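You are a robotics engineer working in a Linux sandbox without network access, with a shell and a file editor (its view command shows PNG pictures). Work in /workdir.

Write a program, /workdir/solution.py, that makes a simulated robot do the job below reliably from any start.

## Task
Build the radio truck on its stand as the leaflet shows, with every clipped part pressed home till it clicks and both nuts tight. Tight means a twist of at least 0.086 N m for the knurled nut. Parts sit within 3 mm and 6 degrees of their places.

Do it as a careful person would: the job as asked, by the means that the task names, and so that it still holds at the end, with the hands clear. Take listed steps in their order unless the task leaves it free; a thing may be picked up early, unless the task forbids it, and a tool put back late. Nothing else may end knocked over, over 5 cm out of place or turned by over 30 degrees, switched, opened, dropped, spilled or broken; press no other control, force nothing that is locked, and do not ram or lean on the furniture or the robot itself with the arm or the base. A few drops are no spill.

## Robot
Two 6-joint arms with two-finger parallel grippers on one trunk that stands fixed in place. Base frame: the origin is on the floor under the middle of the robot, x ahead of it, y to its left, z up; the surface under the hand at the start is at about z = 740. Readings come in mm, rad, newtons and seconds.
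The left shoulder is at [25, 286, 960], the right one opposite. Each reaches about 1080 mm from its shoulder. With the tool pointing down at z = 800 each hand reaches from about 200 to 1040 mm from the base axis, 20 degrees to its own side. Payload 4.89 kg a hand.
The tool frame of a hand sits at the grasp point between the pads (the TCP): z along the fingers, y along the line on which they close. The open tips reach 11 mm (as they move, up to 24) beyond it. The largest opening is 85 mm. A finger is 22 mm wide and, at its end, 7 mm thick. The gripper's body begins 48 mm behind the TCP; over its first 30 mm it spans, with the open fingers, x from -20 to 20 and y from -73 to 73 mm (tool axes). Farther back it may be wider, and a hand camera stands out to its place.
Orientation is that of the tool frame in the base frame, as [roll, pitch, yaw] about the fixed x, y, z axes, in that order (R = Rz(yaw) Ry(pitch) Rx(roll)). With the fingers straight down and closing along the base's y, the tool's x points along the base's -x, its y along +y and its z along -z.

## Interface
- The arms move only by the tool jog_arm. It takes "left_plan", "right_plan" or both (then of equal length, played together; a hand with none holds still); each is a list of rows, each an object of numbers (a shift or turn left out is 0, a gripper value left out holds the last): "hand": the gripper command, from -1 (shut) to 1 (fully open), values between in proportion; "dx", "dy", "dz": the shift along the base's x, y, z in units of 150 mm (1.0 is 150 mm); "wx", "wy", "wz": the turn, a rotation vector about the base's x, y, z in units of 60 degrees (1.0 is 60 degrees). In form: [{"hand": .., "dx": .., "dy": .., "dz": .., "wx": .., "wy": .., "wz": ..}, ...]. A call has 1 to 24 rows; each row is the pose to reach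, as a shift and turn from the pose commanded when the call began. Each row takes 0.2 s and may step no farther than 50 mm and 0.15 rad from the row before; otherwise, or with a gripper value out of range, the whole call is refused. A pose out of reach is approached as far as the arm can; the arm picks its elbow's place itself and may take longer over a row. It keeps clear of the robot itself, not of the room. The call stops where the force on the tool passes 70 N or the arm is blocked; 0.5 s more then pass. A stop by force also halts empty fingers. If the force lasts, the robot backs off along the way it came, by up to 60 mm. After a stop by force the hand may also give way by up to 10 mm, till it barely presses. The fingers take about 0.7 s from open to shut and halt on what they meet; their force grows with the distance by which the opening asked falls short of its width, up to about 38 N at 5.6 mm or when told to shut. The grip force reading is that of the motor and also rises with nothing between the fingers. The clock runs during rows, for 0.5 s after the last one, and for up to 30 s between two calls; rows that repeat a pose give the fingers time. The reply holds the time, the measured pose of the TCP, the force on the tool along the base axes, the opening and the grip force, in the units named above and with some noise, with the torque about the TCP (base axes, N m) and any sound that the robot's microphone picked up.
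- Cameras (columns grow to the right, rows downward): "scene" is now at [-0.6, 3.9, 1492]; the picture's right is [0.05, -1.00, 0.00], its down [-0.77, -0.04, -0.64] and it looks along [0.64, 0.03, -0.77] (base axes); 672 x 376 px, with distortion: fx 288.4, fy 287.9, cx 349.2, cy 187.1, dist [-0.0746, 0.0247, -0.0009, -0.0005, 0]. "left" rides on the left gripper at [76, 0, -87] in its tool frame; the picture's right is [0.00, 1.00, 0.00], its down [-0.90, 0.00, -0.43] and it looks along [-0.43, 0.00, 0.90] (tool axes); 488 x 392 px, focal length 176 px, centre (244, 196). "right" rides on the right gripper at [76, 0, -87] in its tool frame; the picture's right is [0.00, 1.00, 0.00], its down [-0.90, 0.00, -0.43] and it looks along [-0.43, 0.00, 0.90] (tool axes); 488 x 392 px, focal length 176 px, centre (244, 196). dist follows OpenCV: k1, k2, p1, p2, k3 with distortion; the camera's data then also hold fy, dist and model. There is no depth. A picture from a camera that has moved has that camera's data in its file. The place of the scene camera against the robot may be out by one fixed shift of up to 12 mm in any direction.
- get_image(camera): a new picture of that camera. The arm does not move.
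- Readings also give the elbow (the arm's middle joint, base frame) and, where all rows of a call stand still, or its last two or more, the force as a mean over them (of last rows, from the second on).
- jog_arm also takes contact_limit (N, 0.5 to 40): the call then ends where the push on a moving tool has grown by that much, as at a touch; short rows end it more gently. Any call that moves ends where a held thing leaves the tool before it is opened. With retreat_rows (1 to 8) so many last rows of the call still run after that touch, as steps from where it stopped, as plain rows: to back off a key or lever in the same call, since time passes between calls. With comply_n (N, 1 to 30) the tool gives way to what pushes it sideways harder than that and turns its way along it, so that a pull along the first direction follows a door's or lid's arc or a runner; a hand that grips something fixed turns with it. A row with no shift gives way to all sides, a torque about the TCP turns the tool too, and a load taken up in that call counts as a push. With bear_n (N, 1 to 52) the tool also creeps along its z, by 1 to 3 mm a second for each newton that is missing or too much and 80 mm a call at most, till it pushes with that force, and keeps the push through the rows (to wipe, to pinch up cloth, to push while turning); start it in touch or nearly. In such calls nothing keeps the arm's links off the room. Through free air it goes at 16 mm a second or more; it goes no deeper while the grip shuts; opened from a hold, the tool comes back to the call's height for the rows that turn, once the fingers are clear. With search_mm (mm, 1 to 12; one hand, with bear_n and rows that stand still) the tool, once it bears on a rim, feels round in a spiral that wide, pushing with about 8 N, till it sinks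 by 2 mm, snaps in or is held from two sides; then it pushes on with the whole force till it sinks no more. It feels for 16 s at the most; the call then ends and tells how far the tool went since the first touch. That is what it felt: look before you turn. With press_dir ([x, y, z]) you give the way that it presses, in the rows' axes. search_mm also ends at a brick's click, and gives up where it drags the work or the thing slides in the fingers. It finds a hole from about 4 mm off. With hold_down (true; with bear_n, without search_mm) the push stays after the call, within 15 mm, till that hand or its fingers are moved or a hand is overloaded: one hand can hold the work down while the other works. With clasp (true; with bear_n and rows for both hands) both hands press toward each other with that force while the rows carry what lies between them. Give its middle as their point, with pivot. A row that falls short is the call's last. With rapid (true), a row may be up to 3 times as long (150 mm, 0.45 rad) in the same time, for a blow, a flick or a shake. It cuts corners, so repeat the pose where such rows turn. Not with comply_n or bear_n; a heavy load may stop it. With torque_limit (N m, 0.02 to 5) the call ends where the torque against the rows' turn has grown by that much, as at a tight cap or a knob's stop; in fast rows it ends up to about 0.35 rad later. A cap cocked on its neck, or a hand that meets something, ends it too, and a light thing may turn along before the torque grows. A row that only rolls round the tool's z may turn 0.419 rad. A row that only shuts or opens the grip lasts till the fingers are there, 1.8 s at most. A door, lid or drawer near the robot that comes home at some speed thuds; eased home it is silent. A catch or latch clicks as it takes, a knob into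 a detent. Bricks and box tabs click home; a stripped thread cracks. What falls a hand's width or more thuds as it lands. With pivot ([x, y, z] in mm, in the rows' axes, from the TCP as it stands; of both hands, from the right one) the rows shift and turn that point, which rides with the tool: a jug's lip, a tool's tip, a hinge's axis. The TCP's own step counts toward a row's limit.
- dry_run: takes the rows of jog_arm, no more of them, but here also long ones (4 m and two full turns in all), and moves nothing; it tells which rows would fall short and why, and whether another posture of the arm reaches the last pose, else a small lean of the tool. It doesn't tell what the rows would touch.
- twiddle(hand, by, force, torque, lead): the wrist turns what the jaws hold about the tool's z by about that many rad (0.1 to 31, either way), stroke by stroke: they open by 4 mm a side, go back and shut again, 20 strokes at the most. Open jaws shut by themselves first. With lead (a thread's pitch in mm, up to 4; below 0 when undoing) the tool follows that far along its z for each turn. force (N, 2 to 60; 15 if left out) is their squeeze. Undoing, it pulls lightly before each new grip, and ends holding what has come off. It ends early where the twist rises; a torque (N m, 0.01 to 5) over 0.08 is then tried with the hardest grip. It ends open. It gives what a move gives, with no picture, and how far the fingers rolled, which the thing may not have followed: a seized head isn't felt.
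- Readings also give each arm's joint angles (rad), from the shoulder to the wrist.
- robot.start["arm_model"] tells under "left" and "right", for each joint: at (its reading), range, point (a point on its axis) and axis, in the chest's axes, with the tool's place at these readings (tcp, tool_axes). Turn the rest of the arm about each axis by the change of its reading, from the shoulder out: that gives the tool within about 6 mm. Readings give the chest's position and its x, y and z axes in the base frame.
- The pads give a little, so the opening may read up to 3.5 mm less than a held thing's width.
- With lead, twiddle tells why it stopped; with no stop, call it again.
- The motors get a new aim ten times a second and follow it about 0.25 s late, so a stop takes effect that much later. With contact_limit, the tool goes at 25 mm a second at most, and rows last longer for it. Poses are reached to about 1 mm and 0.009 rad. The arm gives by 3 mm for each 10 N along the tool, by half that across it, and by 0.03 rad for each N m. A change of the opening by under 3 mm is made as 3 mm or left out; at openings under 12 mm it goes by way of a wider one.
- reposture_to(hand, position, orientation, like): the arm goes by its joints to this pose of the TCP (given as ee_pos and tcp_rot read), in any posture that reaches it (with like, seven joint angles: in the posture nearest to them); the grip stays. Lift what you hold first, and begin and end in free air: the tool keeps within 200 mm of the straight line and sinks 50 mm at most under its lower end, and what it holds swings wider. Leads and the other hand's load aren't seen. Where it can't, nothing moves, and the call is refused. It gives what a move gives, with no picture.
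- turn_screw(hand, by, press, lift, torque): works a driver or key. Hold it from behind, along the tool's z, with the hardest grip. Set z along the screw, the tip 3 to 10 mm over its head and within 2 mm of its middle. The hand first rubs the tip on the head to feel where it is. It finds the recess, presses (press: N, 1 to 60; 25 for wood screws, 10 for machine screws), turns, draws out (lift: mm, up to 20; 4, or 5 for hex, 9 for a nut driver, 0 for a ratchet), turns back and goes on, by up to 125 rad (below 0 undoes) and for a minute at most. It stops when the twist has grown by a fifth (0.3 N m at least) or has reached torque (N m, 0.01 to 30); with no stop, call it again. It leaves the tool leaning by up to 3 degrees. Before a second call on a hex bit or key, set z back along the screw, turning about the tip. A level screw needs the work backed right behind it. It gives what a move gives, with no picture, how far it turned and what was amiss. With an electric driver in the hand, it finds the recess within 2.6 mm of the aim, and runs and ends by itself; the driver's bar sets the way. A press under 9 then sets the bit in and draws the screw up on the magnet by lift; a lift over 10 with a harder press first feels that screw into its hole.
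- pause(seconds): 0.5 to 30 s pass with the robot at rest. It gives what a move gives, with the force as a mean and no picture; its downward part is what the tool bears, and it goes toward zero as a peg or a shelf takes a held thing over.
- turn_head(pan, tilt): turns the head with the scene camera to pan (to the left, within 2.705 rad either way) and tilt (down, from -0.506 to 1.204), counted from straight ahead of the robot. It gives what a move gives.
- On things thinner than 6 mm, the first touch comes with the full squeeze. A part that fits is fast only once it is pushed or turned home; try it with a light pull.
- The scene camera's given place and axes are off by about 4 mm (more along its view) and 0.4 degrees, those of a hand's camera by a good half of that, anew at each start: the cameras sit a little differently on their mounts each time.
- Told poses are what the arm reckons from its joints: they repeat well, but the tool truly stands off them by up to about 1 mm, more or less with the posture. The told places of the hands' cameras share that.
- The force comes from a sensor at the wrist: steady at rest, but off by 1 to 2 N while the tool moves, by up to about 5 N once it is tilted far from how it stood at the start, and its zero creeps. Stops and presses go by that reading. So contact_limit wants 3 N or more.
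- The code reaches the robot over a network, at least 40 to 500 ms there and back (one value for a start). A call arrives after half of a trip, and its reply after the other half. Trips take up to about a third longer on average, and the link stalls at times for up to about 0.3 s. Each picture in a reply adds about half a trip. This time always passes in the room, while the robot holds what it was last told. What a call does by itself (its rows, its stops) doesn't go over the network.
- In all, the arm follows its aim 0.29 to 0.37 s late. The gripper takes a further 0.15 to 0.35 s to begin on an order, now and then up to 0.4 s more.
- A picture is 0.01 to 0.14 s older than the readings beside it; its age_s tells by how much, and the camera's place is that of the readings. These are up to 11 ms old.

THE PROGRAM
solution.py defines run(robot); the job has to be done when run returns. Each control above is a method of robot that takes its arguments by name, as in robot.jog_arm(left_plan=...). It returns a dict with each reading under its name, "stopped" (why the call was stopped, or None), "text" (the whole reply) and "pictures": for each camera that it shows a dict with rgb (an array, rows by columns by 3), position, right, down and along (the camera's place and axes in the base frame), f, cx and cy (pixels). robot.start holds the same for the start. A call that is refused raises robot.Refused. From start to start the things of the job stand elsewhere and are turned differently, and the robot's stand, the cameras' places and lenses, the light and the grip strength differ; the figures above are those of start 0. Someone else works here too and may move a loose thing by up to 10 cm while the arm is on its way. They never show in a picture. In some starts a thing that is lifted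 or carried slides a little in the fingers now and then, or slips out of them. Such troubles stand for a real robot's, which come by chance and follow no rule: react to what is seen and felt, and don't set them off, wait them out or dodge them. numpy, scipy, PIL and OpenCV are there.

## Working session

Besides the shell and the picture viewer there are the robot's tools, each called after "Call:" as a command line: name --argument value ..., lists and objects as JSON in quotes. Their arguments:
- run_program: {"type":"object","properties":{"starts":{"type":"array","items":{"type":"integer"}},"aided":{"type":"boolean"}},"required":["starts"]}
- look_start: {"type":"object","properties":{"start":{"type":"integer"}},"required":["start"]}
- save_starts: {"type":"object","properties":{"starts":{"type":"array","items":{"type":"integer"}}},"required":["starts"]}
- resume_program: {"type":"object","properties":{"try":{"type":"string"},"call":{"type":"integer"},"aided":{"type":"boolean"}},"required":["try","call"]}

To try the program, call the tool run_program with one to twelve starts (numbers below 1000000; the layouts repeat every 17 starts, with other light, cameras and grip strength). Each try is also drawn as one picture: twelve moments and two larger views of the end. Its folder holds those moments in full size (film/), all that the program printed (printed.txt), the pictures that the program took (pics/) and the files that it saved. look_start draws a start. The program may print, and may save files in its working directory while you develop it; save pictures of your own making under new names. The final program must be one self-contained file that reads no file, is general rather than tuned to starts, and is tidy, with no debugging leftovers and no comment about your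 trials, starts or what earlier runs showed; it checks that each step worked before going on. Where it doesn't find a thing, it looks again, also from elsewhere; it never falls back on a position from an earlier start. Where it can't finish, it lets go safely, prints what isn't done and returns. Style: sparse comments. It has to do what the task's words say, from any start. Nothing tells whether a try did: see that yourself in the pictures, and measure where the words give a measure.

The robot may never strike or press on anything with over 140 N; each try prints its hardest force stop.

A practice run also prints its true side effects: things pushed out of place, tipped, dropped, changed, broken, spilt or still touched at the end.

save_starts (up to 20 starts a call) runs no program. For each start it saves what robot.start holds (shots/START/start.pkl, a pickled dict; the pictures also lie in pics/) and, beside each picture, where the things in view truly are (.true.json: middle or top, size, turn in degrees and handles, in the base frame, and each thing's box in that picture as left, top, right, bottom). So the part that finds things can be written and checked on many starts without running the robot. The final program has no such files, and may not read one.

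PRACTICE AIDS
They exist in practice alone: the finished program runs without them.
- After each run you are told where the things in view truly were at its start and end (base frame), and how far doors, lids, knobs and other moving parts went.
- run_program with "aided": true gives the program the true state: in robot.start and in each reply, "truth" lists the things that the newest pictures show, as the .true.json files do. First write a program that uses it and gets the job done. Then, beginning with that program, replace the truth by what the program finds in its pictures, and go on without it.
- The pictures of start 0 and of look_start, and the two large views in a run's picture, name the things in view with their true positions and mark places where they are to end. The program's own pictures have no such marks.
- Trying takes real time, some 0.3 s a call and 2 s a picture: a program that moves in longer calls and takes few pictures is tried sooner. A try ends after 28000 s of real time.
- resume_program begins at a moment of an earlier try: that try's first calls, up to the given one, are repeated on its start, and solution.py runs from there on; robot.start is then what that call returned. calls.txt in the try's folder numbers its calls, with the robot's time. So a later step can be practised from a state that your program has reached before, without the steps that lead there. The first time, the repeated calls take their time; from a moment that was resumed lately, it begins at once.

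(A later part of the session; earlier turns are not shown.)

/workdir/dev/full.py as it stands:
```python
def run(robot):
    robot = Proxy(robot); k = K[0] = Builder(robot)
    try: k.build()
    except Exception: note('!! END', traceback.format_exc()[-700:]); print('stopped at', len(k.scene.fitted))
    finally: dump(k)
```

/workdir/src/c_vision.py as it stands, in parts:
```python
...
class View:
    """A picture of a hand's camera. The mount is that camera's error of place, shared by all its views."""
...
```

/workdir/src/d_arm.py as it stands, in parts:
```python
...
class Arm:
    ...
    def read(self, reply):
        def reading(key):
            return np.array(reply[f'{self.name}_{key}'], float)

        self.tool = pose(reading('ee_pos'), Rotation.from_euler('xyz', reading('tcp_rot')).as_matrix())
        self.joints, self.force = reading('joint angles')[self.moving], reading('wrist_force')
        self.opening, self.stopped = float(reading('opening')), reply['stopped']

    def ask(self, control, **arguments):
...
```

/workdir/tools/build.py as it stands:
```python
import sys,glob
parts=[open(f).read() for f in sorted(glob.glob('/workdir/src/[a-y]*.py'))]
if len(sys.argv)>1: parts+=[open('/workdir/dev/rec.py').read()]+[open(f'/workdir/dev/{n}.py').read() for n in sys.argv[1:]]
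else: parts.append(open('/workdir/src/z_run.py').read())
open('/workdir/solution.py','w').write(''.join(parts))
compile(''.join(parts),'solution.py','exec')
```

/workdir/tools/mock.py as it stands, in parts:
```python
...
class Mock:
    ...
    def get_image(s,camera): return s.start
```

Call:
run_program --starts '[0,3]' --aided true

```text
start 0: the program crashed; ended at 7 s after 5 calls; force stops 0; side effects: none; picture: runs/027_start0/film.png
truly, at the start (base frame, mm): geared axle middle [643.0, 257.0, 784.0], turned -7.0 degrees; plain axle middle [546.0, 477.0, 778.0], turned -17.0 degrees; battery pack middle [450.0, 255.0, 762.0], turned 134.0 degrees; battery strap middle [750.0, 391.0, 760.0], turned -97.0 degrees; truck body middle [783.0, -307.0, 780.0], turned -119.0 degrees; truck motor middle [472.0, 368.0, 766.0], turned 88.0 degrees; axle keeper middle [499.0, 95.0, 766.0], turned 31.0 degrees; axle keeper middle [467.0, 470.0, 759.0], turned 171.0 degrees; steering servo middle [427.0, 333.0, 755.0], turned 109.0 degrees; receiver middle [429.0, 75.0, 748.0], turned 174.0 degrees; knurled nut middle [406.0, -38.0, 746.0], turned 69.0 degrees; knurled nut middle [639.0, -17.0, 760.0], turned 81.0 degrees; bumper middle [559.0, -204.0, 762.0], turned 159.0 degrees; bumper middle [449.0, -282.0, 760.0], turned -71.0 degrees; post stopper middle [640.0, -230.0, 761.0], turned 103.0 degrees; post stopper middle [495.0, -32.0, 761.0], turned 117.0 degrees
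truly, at the end (base frame, mm): geared axle middle [643.0, 257.0, 784.0], turned -7.0 degrees; plain axle middle [546.0, 477.0, 778.0], turned -17.0 degrees; battery pack middle [450.0, 255.0, 762.0], turned 134.0 degrees; battery strap middle [750.0, 391.0, 760.0], turned -97.0 degrees; truck body middle [783.0, -307.0, 780.0], turned -119.0 degrees; truck motor middle [472.0, 368.0, 766.0], turned 88.0 degrees; axle keeper middle [499.0, 95.0, 766.0], turned 31.0 degrees; axle keeper middle [467.0, 470.0, 759.0], turned 171.0 degrees; steering servo middle [427.0, 333.0, 755.0], turned 109.0 degrees; receiver middle [429.0, 75.0, 748.0], turned 174.0 degrees; knurled nut middle [406.0, -38.0, 746.0], turned 69.0 degrees; bumper middle [559.0, -204.0, 762.0], turned 159.0 degrees; bumper middle [449.0, -282.0, 760.0], turned -71.0 degrees; post stopper middle [640.0, -230.0, 761.0], turned 103.0 degrees; post stopper middle [495.0, -32.0, 761.0], turned 117.0 degrees; spoiler middle [567.0, -285.0, 771.0], turned 113.0 degrees
Traceback (most recent call last):
  File "solution.py", line 1814, in run
    try: k.build()
         ~~~~~~~^^
  File "solution.py", line 1756, in build
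    self.scene = Scene(self.find_truck())
                       ~~~~~~~~~~~~~~~^^
  File "solution.py", line 1416, in find_truck
    views = [arm.look() for arm in self.arms]
             ~~~~~~~~^^
  File "solution.py", line 1786, in _look
    view = _plain_look(self); reply = self.robot.last
  File "solution.py", line 891, in look
    picture = self.ask('get_image', camera=self.name)['pictures'][self.name]
              ~~~~~~~~^^^^^^^^^^^^^^^^^^^^^^^^^^^^^^^
  File "solution.py", line 807, in ask
    self.read(reply)
    ~~~~~~~~~^^^^^^^
  File "solution.py", line 798, in read
    self.tool = pose(reading('ee_pos'), Rotation.from_euler('xyz', reading('tcp_rot')).as_matrix())
                     ~~~~~~~^^^^^^^^^^
  File "solution.py", line 796, in reading
    return np.array(reply[f'{self.name}_{key}'], float)
                    ~~~~~^^^^^^^^^^^^^^^^^^^^^^
KeyError: 'left_ee_pos'

During handling of the above exception, another exception occurred:

Traceback (most recent call last):
  File "solution.py", line 1815, in run
    except Exception: note('!! END', traceback.format_exc()[-700:]); print('stopped at', len(k.scene.fitted))
                                                                                             ^^^^^^^^^^^^^^
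AttributeError: 'NoneType' object has no attribute 'fitted'

start 3: the program crashed; ended at 6 s after 5 calls; force stops 0; side effects: none; picture: runs/027_start3/film.png
truly, at the start (base frame, mm): geared axle middle [510.0, 355.0, 770.0], turned 177.0 degrees; plain axle middle [802.0, 83.0, 784.0], turned -163.0 degrees; battery pack middle [685.0, 333.0, 763.0], turned 166.0 degrees; battery strap middle [547.0, 165.0, 759.0], turned -3.0 degrees; truck body middle [793.0, -315.0, 784.0], turned -90.0 degrees; truck motor middle [502.0, 228.0, 752.0], turned 50.0 degrees; axle keeper middle [804.0, 428.0, 766.0], turned 113.0 degrees; axle keeper middle [798.0, 200.0, 766.0], turned -57.0 degrees; steering servo middle [750.0, 301.0, 760.0], turned 83.0 degrees; receiver middle [535.0, 121.0, 748.0], turned -11.0 degrees; knurled nut middle [924.0, -272.0, 746.0], turned 165.0 degrees; knurled nut middle [621.0, 80.0, 760.0], turned 75.0 degrees; bumper middle [704.0, -218.0, 762.0], turned -32.0 degrees; bumper middle [814.0, -41.0, 762.0], turned 2.0 degrees; post stopper middle [642.0, -145.0, 761.0], turned 78.0 degrees; post stopper middle [573.0, -216.0, 761.0], turned 95.0 degrees
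truly, at the end (base frame, mm): geared axle middle [510.0, 355.0, 770.0], turned 177.0 degrees; plain axle middle [802.0, 83.0, 784.0], turned -163.0 degrees; battery pack middle [685.0, 333.0, 763.0], turned 166.0 degrees; battery strap middle [547.0, 165.0, 759.0], turned -3.0 degrees; truck body middle [793.0, -315.0, 784.0], turned -90.0 degrees; truck motor middle [502.0, 228.0, 752.0], turned 50.0 degrees; axle keeper middle [804.0, 428.0, 766.0], turned 113.0 degrees; axle keeper middle [798.0, 200.0, 766.0], turned -57.0 degrees; steering servo middle [750.0, 301.0, 760.0], turned 83.0 degrees; receiver middle [535.0, 121.0, 748.0], turned -11.0 degrees; knurled nut middle [621.0, 80.0, 760.0], turned 75.0 degrees; bumper middle [704.0, -218.0, 762.0], turned -32.0 degrees; bumper middle [814.0, -41.0, 762.0], turned 2.0 degrees; post stopper middle [642.0, -145.0, 761.0], turned 78.0 degrees; post stopper middle [573.0, -216.0, 761.0], turned 95.0 degrees; spoiler middle [712.0, -342.0, 771.0], turned -169.0 degrees
Traceback (most recent call last):
  File "solution.py", line 1814, in run
    try: k.build()
         ~~~~~~~^^
  File "solution.py", line 1756, in build
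    self.scene = Scene(self.find_truck())
                       ~~~~~~~~~~~~~~~^^
  File "solution.py", line 1416, in find_truck
    views = [arm.look() for arm in self.arms]
             ~~~~~~~~^^
  File "solution.py", line 1786, in _look
    view = _plain_look(self); reply = self.robot.last
  File "solution.py", line 891, in look
    picture = self.ask('get_image', camera=self.name)['pictures'][self.name]
              ~~~~~~~~^^^^^^^^^^^^^^^^^^^^^^^^^^^^^^^
  File "solution.py", line 807, in ask
    self.read(reply)
    ~~~~~~~~~^^^^^^^
  File "solution.py", line 798, in read
    self.tool = pose(reading('ee_pos'), Rotation.from_euler('xyz', reading('tcp_rot')).as_matrix())
                     ~~~~~~~^^^^^^^^^^
  File "solution.py", line 796, in reading
    return np.array(reply[f'{self.name}_{key}'], float)
                    ~~~~~^^^^^^^^^^^^^^^^^^^^^^
KeyError: 'left_ee_pos'

During handling of the above exception, another exception occurred:

Traceback (most recent call last):
  File "solution.py", line 1815, in run
    except Exception: note('!! END', traceback.format_exc()[-700:]); print('stopped at', len(k.scene.fitted))
                                                                                             ^^^^^^^^^^^^^^
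AttributeError: 'NoneType' object has no attribute 'fitted'
```

```bash
cd /workdir; python - <<'E'
p='src/d_arm.py'; s=open(p).read()
s=s.replace("""        picture = self.ask('get_image', camera=self.name)['pictures'][self.name]
        return View(picture, self.mount, self.tool, self.opening)""","""        return View(self.robot.get_image(camera=self.name)['pictures'][self.name], self.mount, self.tool, self.opening)""")
open(p,'w').write(s)
E
sed -i "s/print('stopped at', len(k.scene.fitted))/print('stopped at', k.scene and len(k.scene.fitted))/" dev/full.py; python tools/build.py full
```

```text
(no output)
```

Call:
run_program --starts '[0,3]' --aided true

```text
start 0: the program ran to its end; ended at 852 s after 358 calls; force stops 0; side effects: none; picture: runs/028_start0/film.png
truly, at the start (base frame, mm): geared axle middle [643.0, 257.0, 784.0], turned -7.0 degrees; plain axle middle [546.0, 477.0, 778.0], turned -17.0 degrees; battery pack middle [450.0, 255.0, 762.0], turned 134.0 degrees; battery strap middle [750.0, 391.0, 760.0], turned -97.0 degrees; truck body middle [783.0, -307.0, 780.0], turned -119.0 degrees; truck motor middle [472.0, 368.0, 766.0], turned 88.0 degrees; axle keeper middle [499.0, 95.0, 766.0], turned 31.0 degrees; axle keeper middle [467.0, 470.0, 759.0], turned 171.0 degrees; steering servo middle [427.0, 333.0, 755.0], turned 109.0 degrees; receiver middle [429.0, 75.0, 748.0], turned 174.0 degrees; knurled nut middle [406.0, -38.0, 746.0], turned 69.0 degrees; knurled nut middle [639.0, -17.0, 760.0], turned 81.0 degrees; bumper middle [559.0, -204.0, 762.0], turned 159.0 degrees; bumper middle [449.0, -282.0, 760.0], turned -71.0 degrees; post stopper middle [640.0, -230.0, 761.0], turned 103.0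 degrees; post stopper middle [495.0, -32.0, 761.0], turned 117.0 degrees
truly, at the end (base frame, mm): geared axle middle [583.0, 127.0, 794.0], turned -90.0 degrees; plain axle middle [584.0, -46.0, 794.0], turned -90.0 degrees; battery pack middle [584.0, 48.0, 790.0], turned 90.0 degrees; battery strap middle [584.0, 48.0, 806.0], turned 90.0 degrees; truck body middle [784.0, -307.0, 780.0], turned -119.0 degrees; truck motor middle [584.0, 108.0, 794.0], turned -90.0 degrees; axle keeper middle [583.0, -45.0, 809.0], turned -90.0 degrees; axle keeper middle [583.0, 128.0, 809.0], turned 90.0 degrees; steering servo middle [567.0, -15.0, 796.0], turned -90.0 degrees; receiver middle [598.0, -15.0, 789.0], turned 90.0 degrees; knurled nut middle [583.0, 87.0, 813.0], turned 131.0 degrees; bumper middle [559.0, -204.0, 762.0], turned 159.0 degrees; bumper middle [448.0, -282.0, 760.0], turned -71.0 degrees; post stopper middle [396.0, -103.0, 747.0], turned 114.0 degrees; aerial tube middle [600.0, -215.0, 818.0], turned -90.0 degrees; truck chassis middle [583.0, 40.0, 806.0], turned -90.0 degrees
stopped at 10

start 3: the program ran to its end; ended at 1668 s after 646 calls; force stops 0; side effects: none; picture: runs/028_start3/film.png
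truly, at the start (base frame, mm): geared axle middle [510.0, 355.0, 770.0], turned 177.0 degrees; plain axle middle [802.0, 83.0, 784.0], turned -163.0 degrees; battery pack middle [685.0, 333.0, 763.0], turned 166.0 degrees; battery strap middle [547.0, 165.0, 759.0], turned -3.0 degrees; truck body middle [793.0, -315.0, 784.0], turned -90.0 degrees; truck motor middle [502.0, 228.0, 752.0], turned 50.0 degrees; axle keeper middle [804.0, 428.0, 766.0], turned 113.0 degrees; axle keeper middle [798.0, 200.0, 766.0], turned -57.0 degrees; steering servo middle [750.0, 301.0, 760.0], turned 83.0 degrees; receiver middle [535.0, 121.0, 748.0], turned -11.0 degrees; knurled nut middle [924.0, -272.0, 746.0], turned 165.0 degrees; knurled nut middle [621.0, 80.0, 760.0], turned 75.0 degrees; bumper middle [704.0, -218.0, 762.0], turned -32.0 degrees; bumper middle [814.0, -41.0, 762.0], turned 2.0 degrees; post stopper middle [642.0, -145.0, 761.0], turned 78.0 degrees; post stopper middle [573.0, -216.0, 761.0], turned 95.0 degrees
truly, at the end (base frame, mm): geared axle middle [683.0, 79.0, 794.0], turned -89.0 degrees; plain axle middle [685.0, -94.0, 794.0], turned 91.0 degrees; battery pack middle [683.0, -1.0, 790.0], turned 91.0 degrees; battery strap middle [683.0, -1.0, 806.0], turned -90.0 degrees; truck body middle [683.0, -9.0, 831.0], turned -90.0 degrees; truck motor middle [683.0, 58.0, 794.0], turned -89.0 degrees; axle keeper middle [683.0, 79.0, 809.0], turned 90.0 degrees; axle keeper middle [684.0, -94.0, 809.0], turned -90.0 degrees; steering servo middle [668.0, -64.0, 796.0], turned -89.0 degrees; receiver middle [699.0, -64.0, 789.0], turned -90.0 degrees; knurled nut middle [683.0, -40.0, 809.0], turned 158.0 degrees; knurled nut middle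 [683.0, 38.0, 809.0], turned -39.0 degrees; bumper middle [684.0, -138.0, 789.0], turned -90.0 degrees; bumper middle [683.0, 120.0, 789.0], turned 90.0 degrees; post stopper middle [683.0, 97.0, 832.0], turned 123.0 degrees; spoiler middle [683.0, 67.0, 842.0], turned -90.0 degrees
solution.py:1747: UserWarning: Gimbal lock detected. Setting third angle to zero since it is not possible to uniquely determine all angles.
  self.lay_open(thing)
```

```bash
cd /workdir; cat > tools/n.sh <<'E'
#!/bin/bash
# compact notes: n.sh RUN [from-checkpoint [to]]
f=$(ls -d /workdir/runs/$1*)/notes.txt
awk -v a="${2:--1}" -v b="${3:-99}" 'BEGIN{c=-1} /======== checkpoint/{c=$4} c>=a&&c<=b' $f | grep -v "  borne" | cut -c1-${W:-200}
E
chmod +x tools/n.sh; tools/n.sh 028_start3 | grep -v "SURVEY\|calibrated\|leaflet\|\] truck\|\] borne\|snap$"| head -170
```

```text
[64] ======== checkpoint 0 motor cpu 29
[70] examine motor [30, 31, 32] [-238.3 -180.9 -29.2] [0. -0. 139.9] s0.66 m0.61 moved 2.0
[70] -- mount motor left [5. 0. 17.4] [180. 0. 180.] 42 6.0
[72] hover 33 [-0.6 -0.5 -0. 0. 0. 0.1] s0.65 l91 [0.7 0. ]
[75] gripped 41.6 42 [-0.3 0. -0.1] [-0.8 -1.2 1.2]
[79] held 34 motor [-0.4 0.1 -0.1 0.8 0. 0.3] s0.63 l98 [0.6 0.9] first
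[81] > jog_arm {'contact_limit': 4} stopped in row 1 (left hand): | 
[81] touch [0.4 -0.6 0.9] [-0.4 -0.7 1.7]
[86] seated 35 [-0.5 -0.2 -0.2 0. 0.8 -0.7] s0.68 l95 []
[86] ======== checkpoint 1 geared axle cpu 38
[92] examine nut [36, 37, 38] [-89.8 -62.1 -20.5] [-0. 0. -55.7] s0.69 m0.74 moved 0.4
[92] -- lay open nut left [0. 0. 23.5] [180. 0. 180.] 15.6 1.6
[94] hover 39 [0.4 0. -0. 0. 0. -0. ] s0.72 l32 [0.7 0. ]
[97] gripped 16.0 15.6 [-0.2 -0. -0. ] [-0.7 -0.8 0.2]
[100] held 40 nut [-3.8 0.1 4. 0. -10. 0. ] s0.74 l26 [0.8 0. ] SLID 0.10
[102] put [-60. -186. -34.5] [0. 0. 60.] [0.2 -0.1 -0.4] [-0.3 -0.4 1.1]
[110] examine geared axle [41, 42, 43] [-365.1 -173. -10.9] [0. 0. -92.9] s0.56 m0.71 moved 0.2
[110] -- mount geared axle left [0. 51.6 40.1] [180. 0. 0.] 24.7 2.2
[112] hover 44 [-0.2 0.2 0.5 0.2 -0. 0. ] s0.57 l316 [0.8 0. ]
[115] gripped 23.9 24.7 [0.2 -0. -0.3] [-0.5 0.1 0.7]
[118] held 45 geared axle [0.6 -0.1 -0.8 0. -0.2 0. ] s0.55 l263 [0.7 0.2] first
[120] > jog_arm {'contact_limit': 4} stopped in row 1 (left hand): | 
[120] touch [0.7 0.1 1. ] [0.1 -0.3 1.5]
[125] seated 46 [0.2 -0.2 0.9 0.3 -0.7 -0.5] s0.56 l270 []
[125] ======== checkpoint 2 plain axle cpu 46
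[132] examine stopper [47, 48, 49] [134.8 -41.3 -20. ] [-0. 0. -129.] s0.73 m0.38 moved 2.0
[132] -- lay open stopper right [-2.5 0. 21.5] [180. 0. 180.] 14 3.3
[134] hover 50 [0.4 0.1 0. 0. -0. -0. ] s0.70 l32 [0.5 0. ]
[137] gripped 13.6 14 [-0.2 0. 0.1] [0.5 0.4 -0.7]
[140] held 51 stopper [-0.1 -0. 0.2 0. -0.5 -0. ] s0.77 l25 [0.2 0. ] first
[142] > jog_arm {'contact_limit': 4} stopped in row 1 (right hand): | 
[142] put [240. -54. -20.1] [0. 0. 90.] [-0.1 -0.3 -0.1] [0.9 0.6 0.7]
[151] examine plain axle [52, 53, 54] [-92.9 118.9 3. ] [-0. 0. 107.1] s0.59 m0.63 moved 1.0
[151] -- mount plain axle left [0. -48.6 40.4] [180. 0. 180.] 18.7 2.0
[153] hover 55 [0.6 1.1 0.1 0. 0. -0.1] s0.21 l280 [-0.9 0.2]
[153] !! TROUBLE the plain axle has been moved
[160] examine plain axle [56, 57, 58] [-108.8 92.5 3.2] [-0. 0. 127.7] s0.60 m0.55 moved 30.8
[160] -- mount plain axle left [0. 48.6 40.4] [180. 0. 180.] 18.7 2.1
[162] hover 59 [-0.3 -0.4 0.4 -0.1 -0.1 -0. ] s0.52 l284 [0.8 0. ]
[165] gripped 18.1 18.7 [-0.8 -0. -0. ] [0. -0.2 0.7]
[168] held 60 plain axle [0.2 -0.1 -0.6 0.6 -1.4 0.1] s0.57 l253 [0.6 0.2] first
[170] > jog_arm {'contact_limit': 4} stopped in row 1 (left hand): | 
[170] touch [-0.3 0.1 0.4] [-0.5 -1.2 0.9]
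[175] seated 61 [-0.7 0.3 0.7 -0.5 -0.7 0.5] s0.57 l252 []
[175] ======== checkpoint 3 keeper cpu 62
[181] examine keeper [62, 63, 64] [-438.2 121.4 -15.6] [0. -0. -156.5] s0.72 m0.90 moved 1.5
[181] -- mount keeper left [0. 0. 27.6] [180. 0. 180.] 32 1.9
[184] hover 65 [-0. -0.4 -0.1 0. -0. -0.4] s0.73 l132 [0.9 0. ]
[187] gripped 32.1 32 [-0.1 0. -0.2] [-0.2 -0.7 1.3]
[190] held 66 keeper [0.1 0. 0.2 0. 1.4 -0. ] s0.79 l106 [0.3 0.1] first
[192] > jog_arm {'contact_limit': 4} stopped in row 1 (left hand): | 
[192] touch [-0. -0.4 0.9] [0.5 -1.5 2. ]
[200] seated 67 [0.2 -0.7 -0.4 -0.8 0.1 -0.1] s0.69 l124 ['snap']
[200] ======== checkpoint 4 keeper cpu 65
[206] examine keeper [68, 69, 70] [-209.9 115. -15.7] [-0. -0. -146.8] s0.71 m0.92 moved 0.4
[206] -- mount keeper left [0. 0. 27.6] [180. 0. 180.] 32 1.8
[208] hover 71 [0.4 -0.3 -0. 0. 0. 0.2] s0.63 l129 [0.9 0. ]
[211] gripped 32.1 32 [-0.5 -0. 0.5] [-0.9 -0.2 1. ]
[214] held 72 keeper [0. 0.1 -0.7 -0.1 -2.5 0.1] s0.71 l106 [0.2 0. ] first
[216] > jog_arm {'contact_limit': 4} stopped in row 1 (left hand): | 
[216] touch [0.4 -0.3 1.7] [-0.5 -0.8 3.3]
[224] seated 73 [-0.1 0.2 -0.2 -0.8 0.1 0.6] s0.68 l121 ['snap']
[224] ======== checkpoint 5 receiver cpu 68
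[230] examine receiver [74, 75, 76] [-130.8 -148.1 -33. ] [0. 0. -100.6] s0.82 m0.83 moved 0.6
[230] -- mount receiver left [0. 0. 27.8] [180. 0. 180.] 16 5.7
[232] hover 77 [0.5 -0.2 -0. -0. -0. 0.2] s0.84 l91 [0.9 0.1]
[235] gripped 16.0 16 [0.1 -0. 0. ] [-0.4 -0.6 0.9]
[238] held 78 receiver [-0.3 0.1 0.6 -0.1 -0.3 0.3] s0.53 l91 [0.5 0. ] first
[240] > jog_arm {'contact_limit': 4} stopped in row 1 (left hand): | 
[240] touch [-0.1 0.2 3. ] [0.3 -1. 2.3]
[242] > jog_arm {'bear_n': 8, 'search_mm': 3} stopped in row 5 (left hand): it sank and bears again, or is held from two sides | the left tool went since the first touch: [-0.2, -1.0, -3.7] heard: sna
[242] SEARCHED [-0.2 -0.7 -0.8] [-0.4 -1.1 2.2]
[246] seated 79 [0.4 -0.2 -0. -0.5 0.1 0.1] s0.86 l84 ['snap']
[246] ======== checkpoint 6 servo cpu 75
[252] examine servo [80, 81, 82] [-310.8 67.5 -20.9] [90. -0. 173.3] s0.74 m0.90 moved 2.5
[252] -- lay open servo left [0. 24.2 -3. ] [90. 90. 0.] 23 3.5
[254] hover 83 [0.3 0.1 -0. 0. -0. -0.2] s0.75 l58 [0.9 0.1]
[257] gripped 23.2 23 [0.1 0. 0.1] [-0.1 -1.1 0.7]
[260] held 84 servo [-0.5 0. 0.4 -0.1 0.7 0.1] s0.69 l47 [0.6 0. ] first
[262] put [-312. -197.9 -35. ] [90. 0. -180.] [-0.1 -0.2 -0.4] [-1.1 -0.2 0.3]
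[270] examine servo [85, 86, 87] [-311.8 -198.4 -35.1] [90. -0. -179.9] s0.74 m0.90 moved 0.6
[270] -- lay open servo left [0. 22.3 11. ] [180. 52.5 90. ] 23 10.9
[272] hover 88 [0.2 0.1 -0.1 0. -0. -0. ] s0.77 l59 [1. 0.1]
[275] gripped 22.8 23 [-0. 0. 0.4] [0.7 0.4 2.1]
[278] held 89 servo [-0.6 0. 0.2 0.2 -0.4 -0.3] s0.66 l42 [0.8 0. ] first
[280] put [-312. -198. -26.] [0. 0. -150.] [0.2 0.6 0.4] [0.1 -2.1 5.9]
[288] examine servo [90, 91, 92] [-312.4 -198.3 -26.1] [-0. -0. -150.3] s0.74 m0.86 moved 0.5
[288] -- mount servo left [0. 0. 16.5] [180. 0. 180.] 12 4.7
[291] hover 93 [-0. 0.3 -0. 0. 0. -0.1] s0.85 l67 [0.9 0.1]
[293] settled [-0.9 0.9 -0.3 -0. -0.1 -0.1] [-0.5 0.5 -0. 0. -0.3 0.1]
[295] gripped 12.0 12 [0.3 0. -0. ] [-0.1 -1.3 0.4]
[299] held 94 servo [-0.1 -0. 0.3 0.3 -0.2 0.1] s0.67 l49 [-0.1 0. ] first
[301] > jog_arm {'contact_limit': 4} stopped in row 1 (left hand): | 
[301] touch [-0.6 0.8 4.4] [-0.5 -0.6 1.9]
[303] > jog_arm {'bear_n': 8, 'search_mm': 3} stopped in row 5 (left hand): it sank and bears again, or is held from two sides | the left tool went since the first touch: [-1.7, -1.1, -3.5]
[303] SEARCHED [-2.1 -0.3 0.6] [0.4 -0.4 1.5]
[310] seated 95 [-1.5 -0.3 0. 0.4 0.3 0.1] s0.86 l59 ['snap']
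[310] ======== checkpoint 7 battery cpu 87
[316] examine battery [96, 97, 98] [-342.5 1.7 -18. ] [-0. 0. -104.5] s0.59 m0.80 moved 0.4
[316] -- mount battery left [-2.5 0. 20.6] [180. 0. 180.] 32 2.5
[318] hover 99 [0.9 -0.2 -0.3 0. 0.1 0. ] s0.82 l148 [0.8 0. ]
[321] gripped 32.1 32 [-0.3 -0. 0.7] [-0.3 -1. 1. ]
[324] held 100 battery [-0.5 -0. 0.7 0.2 0.5 0.1] s0.73 l130 [0.2 0. ] first
[326] > jog_arm {'contact_limit': 4} stopped in row 1 (left hand): | 
[326] touch [0.1 -0.4 -1. ] [-0.7 -0.6 1.6]
[331] seated 101 [-0.2 0.9 -0.3 0.9 1.3 -0.3] s0.83 l132 []
[331] ======== checkpoint 8 strap cpu 90
[337] examine strap [102, 103, 104] [-175. -134.4 -29.1] [-2.4 15.2 -92.6] s0.71 m0.63 moved 0.4
[337] -- mount strap left [0. 0. 29.] [180. 0. 0.] 7 2.0
[339] hover 105 [0. -0.3 0.1 0. -0. -0.3] s0.87 l116 [0.7 0. ]
[342] gripped 8.0 7 [-0.2 -0. 0.3] [-1.1 -1.2 0.7]
[345] held 106 strap [-0.4 -0.1 0.4 -0.1 -0.7 -0.2] s0.72 l80 [0.6 0.7] first
[347] > jog_arm {'contact_limit': 4} stopped in row 1 (left hand): | 
[347] touch [0.2 0.2 -0.1] [-0.4 -0.5 1.3]
[352] seated 107 [-0.1 -0.2 0.1 -0.3 1.5 -0.6] s0.71 l96 []
[352] ======== checkpoint 9 nut cpu 93
[358] examine nut [108, 109, 110] [-61.9 -189.9 -34.5] [0. 0. 58.6] s0.68 m0.72 moved 4.4
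[358] -- mount nut left [0. 0. 23.5] [180. 0. 180.] 15.6 1.9
[360] hover 111 [0.2 -0.2 -0. -0. -0. -0. ] s0.65 l31 [0.8 0. ]
[363] gripped 16.0 15.6 [-0.2 -0. 0.4] [-0.4 -0.7 0.7]
[366] held 112 nut [-0.1 -0. 0.2 -0. -0.1 0. ] s0.67 l26 [-0.2 0. ] first
[368] > jog_arm {'contact_limit': 4} stopped in row 1 (left hand): | 
[368] touch [0.1 -0.5 -0.8] [-0.8 -1.3 1.7]
[375] > twiddle {'by': 31, 'force': 15, 'torque': 0.125, 'lead': 0.05}  | fingers rolled: 18.151 strokes: 7
[375] twiddled -1.0 [18.151] [-46.7 0.8 50.5] [179.7 0.4 100.2] 24.8 [-0.6 -0.9 0.7]
[377] > twiddle {'by': 31, 'force': 15, 'torque': 0.125, 'lead': 0.05}  | fingers rolled: 15.708 strokes: 6
[377] twiddled -1.0 [18.151, 15.708] [-46.4 0.2 49.8] [-179.9 0.2 100.3] 24.8 [-0.3 -1. 1.1]
[379] > twiddle {'by': 31, 'force': 15, 'torque': 0.125, 'lead': 0.05} the twist at the wrist rose to the torque asked for | fingers rolled: 3.927 strokes: 4
[379] twiddled -1.0 [18.151, 15.708, 3.927] [-47.2 -0.4 50.6] [-179.9 -0.3 -82.1] 24.8 [0. -1. 0.9]
[381] > twiddle {'by': 31, 'force': 15, 'torque': 0.125, 'lead': 0.05} the twist at the wrist rose to the torque asked for | fingers rolled: 0.0 strokes: 2
[381] twiddled -1.0 [18.151, 15.708, 3.927, 0.0] [-47.1 -0.3 50.6] [-179.7 -0.3 -85.6] 24.8 [-0.4 -0.9 1. ]
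[383] seated 113 [0.7 0.4 -0. 1.3 0.5 -0. ] s0.69 l33 []
[383] ======== checkpoint 10 nut cpu 96
[390] examine nut [114, 115, 116] [261.9 241.1 -34.7] [-0. 0. -66.] s0.69 m0.71 moved 1.8
[390] -- mount nut right [-5.6 0. 22.7] [180. 15. 180.] 15.6 4.7
[392] hover 117 [0.1 -0.1 -0. 0. 0. 0. ] s0.68 l34 [0.8 0. ]
[395] gripped 16.0 15.6 [-0.1 -0. -0.2] [0.9 0.3 0.3]
[398] held 118 nut [-0.4 -0. -0.1 -0. 0.3 0. ] s0.56 l24 [-0.3 0. ] first
[400] > jog_arm {'contact_limit': 4} stopped in row 1 (right hand): | 
[400] touch [-0.7 0.3 -0.3] [1.6 -0.1 1. ]
[407] > twiddle {'by': 31, 'force': 15, 'torque': 0.125, 'lead': 0.05}  | fingers rolled: 18.5 strokes: 7
[407] twiddled 3.0 [18.5] [31.3 -0.2 52.4] [179.8 0.3 140.3] 24.8 [0.7 0.7 -0.4]
[409] > twiddle {'by': 31, 'force': 15, 'torque': 0.125, 'lead': 0.05}  | fingers rolled: 15.708 strokes: 6
[409] twiddled 3.0 [18.5, 15.708] [31.3 -0. 53.7] [-179.8 0.7 140.7] 24.4 [0.9 0.5 0.1]
[411] > twiddle {'by': 31, 'force': 15, 'torque': 0.125, 'lead': 0.05} the twist at the wrist rose to the torque asked for | fingers rolled: 3.927 strokes: 4
[411] twiddled 3.0 [18.5, 15.708, 3.927] [31.9 -0.5 55. ] [-179.8 -0.7 -33.8] 24.4 [0.5 0.5 -0.4]
[413] > twiddle {'by': 31, 'force': 15, 'torque': 0.125, 'lead': 0.05} the twist at the wrist rose to the torque asked for | fingers rolled: 0.0 strokes: 2
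[413] twiddled 3.0 [18.5, 15.708, 3.927, 0.0] [30.9 0.1 54.8] [-179.8 -0.7 -38.1] 24.4 [0.6 0.6 -0.9]
[415] seated 119 [-0.7 -0.5 -0. 0.1 0.3 0. ] s0.69 l30 []
[415] ======== checkpoint 11 bumper cpu 102
[421] examine bumper [120, 121, 122] [207.7 20.8 -19.2] [0. -0. 58.5] s0.86 m0.90 moved 1.0
[421] -- lay open bumper right [0. 2.5 21.3] [180. -7.5 -90. ] 17 2.1
[423] hover 123 [0.1 -0.2 -0.1 -0. 0. -0.1] s0.82 l70 [0.9 0. ]
[426] gripped 16.8 17 [-0.3 -0. -0. ] [-0.2 0.2 -0.5]
[429] held 124 bumper [-0.4 -0. 0.2 0. -0.2 -0.1] s0.91 l55 [0.8 0. ] first
[431] put [204. -186. -32.8] [-0. 0. -0.] [-0.3 0.1 -0.1] [0.4 0.6 0.1]
[439] examine bumper [125, 126, 127] [30.7 130.5 -18.9] [0. -0. -88.3] s0.86 m0.89 moved 0.7
[439] -- mount bumper right [0. 0. 16.5] [180. 0. 180.] 58 1.9
[441] hover 128 [0.2 -0. -0.1 0. -0.1 -0.2] s0.88 l90 [1. 0.]
[444] gripped 58.0 58 [-0.3 -0. -0.5] [1.4 0.6 -0.5]
[447] held 129 bumper [-0.8 -0. 1.1 0. -0.2 -0. ] s0.75 l98 [0.2 0. ] first
[449] > jog_arm {'contact_limit': 4} stopped in row 1 (right hand): | 
[449] touch [-0.5 0.5 -0.6] [0.7 1. 0.3]
[457] seated 130 [0.5 -0.1 -0.6 0. -0.1 -0.3] s0.88 l81 ['snap']
[457] ======== checkpoint 12 bumper cpu 126
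[463] examine bumper [131, 132, 133] [203.7 -186.7 -32.9] [-0. 0. 0.] s0.93 m0.82 moved 0.7
[463] -- mount bumper right [0. 0. 16.5] [180. 0. 180.] 58 1.8
[466] hover 134 [-0.2 -0.1 -0. 0. -0. 0.2] s0.79 l90 [0.9 0. ]
[469] gripped 58.0 58 [0.5 -0. -0.4] [1.2 0.6 0. ]
[472] held 135 bumper [-0.8 -0. 0.8 0.1 -0.4 -0.2] s0.93 l97 [0.9 0. ] first
```

```bash
cd /workdir; W=900 tools/n.sh 028_start0 9 | tail -32
```

```text
[337] ======== checkpoint 9 nut cpu 85
[338] > jog_arm {}  | hardest press of base, trunk or arm so far: 71 N stops so far: 1
[339] > jog_arm {}  | hardest press of base, trunk or arm so far: 71 N stops so far: 1
[341] > jog_arm {}  | hardest press of base, trunk or arm so far: 71 N stops so far: 1
[343] > jog_arm {}  | hardest press of base, trunk or arm so far: 71 N stops so far: 1
[344] examine nut [101, 102, 103] [78.6 -176.3 -34.5] [0. -0. -76.4] s0.67 m0.63 moved 1.7
[344] -- mount nut right [0. 0. 23.5] [180. 0. 0.] 15.6 1.9
[345] > jog_arm {}  | hardest press of base, trunk or arm so far: 71 N stops so far: 1
[346] hover 104 [0.3 0.2 -0. 0. -0. 0. ] s0.64 l32 [0.8 0. ]
[347] > jog_arm {}  | hardest press of base, trunk or arm so far: 71 N stops so far: 1
[348] > jog_arm {'contact_limit': 6}  | hardest press of base, trunk or arm so far: 71 N stops so far: 1
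[349] > jog_arm {}  | hardest press of base, trunk or arm so far: 71 N stops so far: 1
[349] gripped 15.5 15.6 [0.4 -0. 0. ] [0.4 0.5 1.2]
[350] > jog_arm {}  | hardest press of base, trunk or arm so far: 71 N stops so far: 1
[351] > jog_arm {}  | hardest press of base, trunk or arm so far: 71 N stops so far: 1
[352] held 105 nut [-0.2 0. 0.1 -0. -0.1 0. ] s0.48 l25 [-0.5 0. ] first
[352] truck [0.3 -0.2 -0.1 -0. 0. -0. ] s0.57 l1125
[353] > jog_arm {}  | hardest press of base, trunk or arm so far: 71 N stops so far: 1
[354] > jog_arm {'contact_limit': 4} stopped in row 1 (right hand): | hardest press of base, trunk or arm so far: 71 N stops so far: 1
[354] touch [0. 0.6 -0.6] [0. 0.9 2.2]
[355] > jog_arm {'bear_n': 6}  | hardest press of base, trunk or arm so far: 71 N stops so far: 1
[355] borne [0. 0.6 -0.6] [-3.5 -0.2 5.9]
[356] > jog_arm {'bear_n': 2}  | hardest press of base, trunk or arm so far: 71 N stops so far: 1
[357] > jog_arm {}  | hardest press of base, trunk or arm so far: 71 N stops so far: 1
[358] > jog_arm {}  | hardest press of base, trunk or arm so far: 71 N stops so far: 1
[358] !! END in mount if step.kind == 'nut' and not self.tighten(arm, thing): ~~~~~~~~~~~~^^^^^^^^^^^^ File "solution.py", line 1675, in tighten tool = min((upright(centre + (height + finger_tip(15.6)) * EZ, yaw) for yaw in range(0, 360, 30)), key=lambda tool: abs(arm.solve(tool)[5])) File "solution.py", line 1675, in <lambda> tool = min((upright(centre + (height + finger_tip(15.6)) * EZ, yaw) for yaw in range(0, 360, 30)), key=lambda tool: abs(arm.solve(tool)[5])) ~~~~~~~~~~~~~~~^^^ TypeError: 'NoneType' object is not subscriptable
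```

```bash
cd /workdir; tools/n.sh 028_start3 12 | grep -v "SURVEY\|\] truck\|\] borne\|> jog_arm {'contact_limit': 4} stopped in row 1\|hover\|gripped"| tail -n +4 | cut -c1-170; grep -n -m1 -B9 -A2 "hardest press" runs/028_start0/notes.txt | cut -c1-250
```

```text
[472] held 135 bumper [-0.8 -0. 0.8 0.1 -0.4 -0.2] s0.93 l97 [0.9 0. ] first
[474] touch [-0.2 0. 0.7] [0.9 0.3 0.3]
[478] > jog_arm {'bear_n': 17}  | heard: snap
[482] seated 136 [0.4 0.3 -0.3 0.4 -0.3 0.2] s0.76 l85 ['snap']
[482] ======== checkpoint 13 body cpu 131
[488] examine body [137, 138, 139] [304.8 109.6 -2.7] [0. -0. 0.1] s0.63 m0.75 moved 0.4
[488] -- mount body right [0. 0. 26.] [180. 0. 0.] 56 1.5
[496] held 141 body [-0. -0. -0.1 0.3 -0.1 -0.1] s0.55 l335 [0.8 0.1] first
[498] touch [0.1 -0.2 22.9] [1.2 0.7 0.4]
[500] > jog_arm {'bear_n': 8, 'search_mm': 3} stopped in row 5 (right hand): it sank and bears again, or is held from two sides | the right tool went since the first touc
[500] SEARCHED [-0.6 -1.5 0.4] [0.9 1.9 1.2]
[504] seated 142 [-2. -0.8 -0.1 0.1 -1.3 -0.6] s0.54 l403 []
[504] ======== checkpoint 14 stopper cpu 138
[510] examine stopper [143, 144, 145] [205.8 -110.3 -20.1] [0. -0. 153.7] s0.74 m0.35 moved 0.3
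[510] -- mount stopper right [0. 0. 21.5] [180. 0. 180.] 14 2.2
[518] held 147 stopper [-0.1 0. 0.1 0. -0.3 -0. ] s0.69 l25 [0.3 0. ] first
[520] touch [0.2 0.4 8.4] [1.3 0.5 -1. ]
[528] fingertips [0.6 0.4 0.4] [0.4 0.8 1.8]
[532] > jog_arm {'bear_n': 24}  | heard: snap
[535] seated 148 [1. 0.2 0. 0.2 -0.5 0. ] s0.72 l32 ['snap']
[535] ======== checkpoint 15 stopper cpu 143
[541] examine stopper [149, 150, 151] [240.2 -54.6 -20. ] [0. -0. 99.8] s0.74 m0.44 moved 0.6
[541] -- mount stopper right [0. 0. 21.5] [180. 0. 0.] 14 2.6
[549] held 153 stopper [-0.3 0. -0. -0. 0.2 0. ] s0.63 l25 [0.1 0. ] first
[551] touch [-0. 0. 9.6] [1.1 0.9 1.3]
[553] > jog_arm {'bear_n': 8, 'search_mm': 3} stopped in row 5 (right hand): it sank and bears again, or is held from two sides | the right tool went since the first touc
[553] SEARCHED [-0.2 -0.1 2.1] [0.4 0. 1.8]
[560] fingertips [0. 0. 1.4] [0.9 0.8 1.7]
[564] > jog_arm {'bear_n': 24}  | heard: snap
[567] seated 154 [0.2 0.4 -0. 0.3 -0.7 -0. ] s0.72 l31 ['snap']
[567] ======== checkpoint 16 aerial cpu 149
[573] examine aerial [155, 156, 157] [254.9 17. -26.8] [0. 0. 1.4] s0.78 m-0.41 moved 0.4
[573] -- mount aerial right [-5.6 0. 43.7] [180. 15. 180.] 8.2 5.7
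[582] > jog_arm {'contact_limit': 3} stopped in row 1 (left hand): | 
[583] holding [-62.8 -28.3 65.8] [-159.8 0.8 -90.7] [-0.6 0. 6.7]
[584] held 159 aerial [-0.6 0.1 -0.3 -0.9 0.2 0.3] s0.82 l51 [0.3 0.4] first
[586] touch [-0.1 -0. 2.9] [1.4 0.4 1.5]
[589] > jog_arm {'bear_n': 14}  | heard: snap
[593] off aim [-0.1 -0.1 -3.3 0.1 0.2 0. ] [0.8 -0.3 -0.8]
[594] off aim [-0.1 -0.6 -3.7 -0.4 0.2 0.2] [0. 0. 0.3]
[595] seated 160 [-2.3 -0. 0.3 -0.8 1.1 0.2] s0.88 l92 ['snap']
[595] ======== checkpoint 17 lamp bar cpu 155
[601] examine lamp bar [161, 162, 163] [34.8 -181.7 -35.1] [-0. 0. 37.7] s0.79 m0.70 moved 0.8
[601] -- mount lamp bar right [0. 0. 18.1] [180. 0. 0.] 50 2.5
[610] held 165 lamp bar [-0. -0. 0.1 0.1 -0.4 -0.1] s0.61 l140 [0.4 0. ] first
[612] touch [0.8 -0.2 1.8] [0.3 0.7 1.2]
[616] > jog_arm {'bear_n': 17}  | heard: snap
[620] seated 166 [0.8 0.6 -0. 2.3 -0.5 0.6] s0.67 l110 ['snap']
[620] ======== checkpoint 18 spoiler cpu 159
[626] examine spoiler [167, 168, 169] [331.6 28.7 -27.1] [-0. 0. -78.9] s0.68 m0.88 moved 0.2
[626] -- mount spoiler right [0. 0. 39.7] [180. 0. -90.] 30 2.4
[634] held 171 spoiler [-0.4 0.1 0.1 -0. -0.1 -0. ] s0.67 l176 [0.3 0. ] first
[636] touch [-0.1 -0. 7. ] [0.4 0.9 -0.6]
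[641] > jog_arm {'bear_n': 20}  | heard: snap
[645] seated 172 [0. 0.7 -0.3 0.5 0.1 -0.4] s0.75 l170 ['snap']
53-[184] held 63 plain axle [-0.1 0.1 -0.6 -0.4 -0.4 0. ] s0.52 l254 [0.8 0.2] first
54-[184] truck [0.7 -0.2 0.1 0. -0. 0.1] s0.71 l588
55-[186] > jog_arm {'contact_limit': 4} stopped in row 1 (left hand): | 
56-[186] touch [0.2 0.2 0.5] [-0.3 0.9 2.2]
57-[187] borne [0.3 -0.1 0.4] [-1.2 2.9 5.9]
58-[191] seated 64 [0.9 0.8 0.6 -0.5 0.3 0.1] s0.55 l253 []
59-[191] ======== checkpoint 3 keeper cpu 60
60-[197] examine keeper [65, 66, 67] [-430.3 -117.8 -21.9] [-13.6 -1.4 80.7] s0.67 m0.93 moved 0.4
61-[197] -- mount keeper left [-2.9 0. 29.4] [180. 7.5 180. ] 32 4.1
62:[198] > jog_arm {} stopped in row 21 (left hand): the arm was blocked (forearm on something outside) | the left forearm leant on something, up to 74 N hardest press of base, trunk or arm so far: 71 N stops so far: 1
63-[198] !! TROUBLE the left arm was stopped: stopped in row 21 (left hand): the arm was blocked (forearm on something outside); the commanded pose is now the measured one
64-[199] > jog_arm {}  | hardest press of base, trunk or arm so far: 71 N stops so far: 1
```

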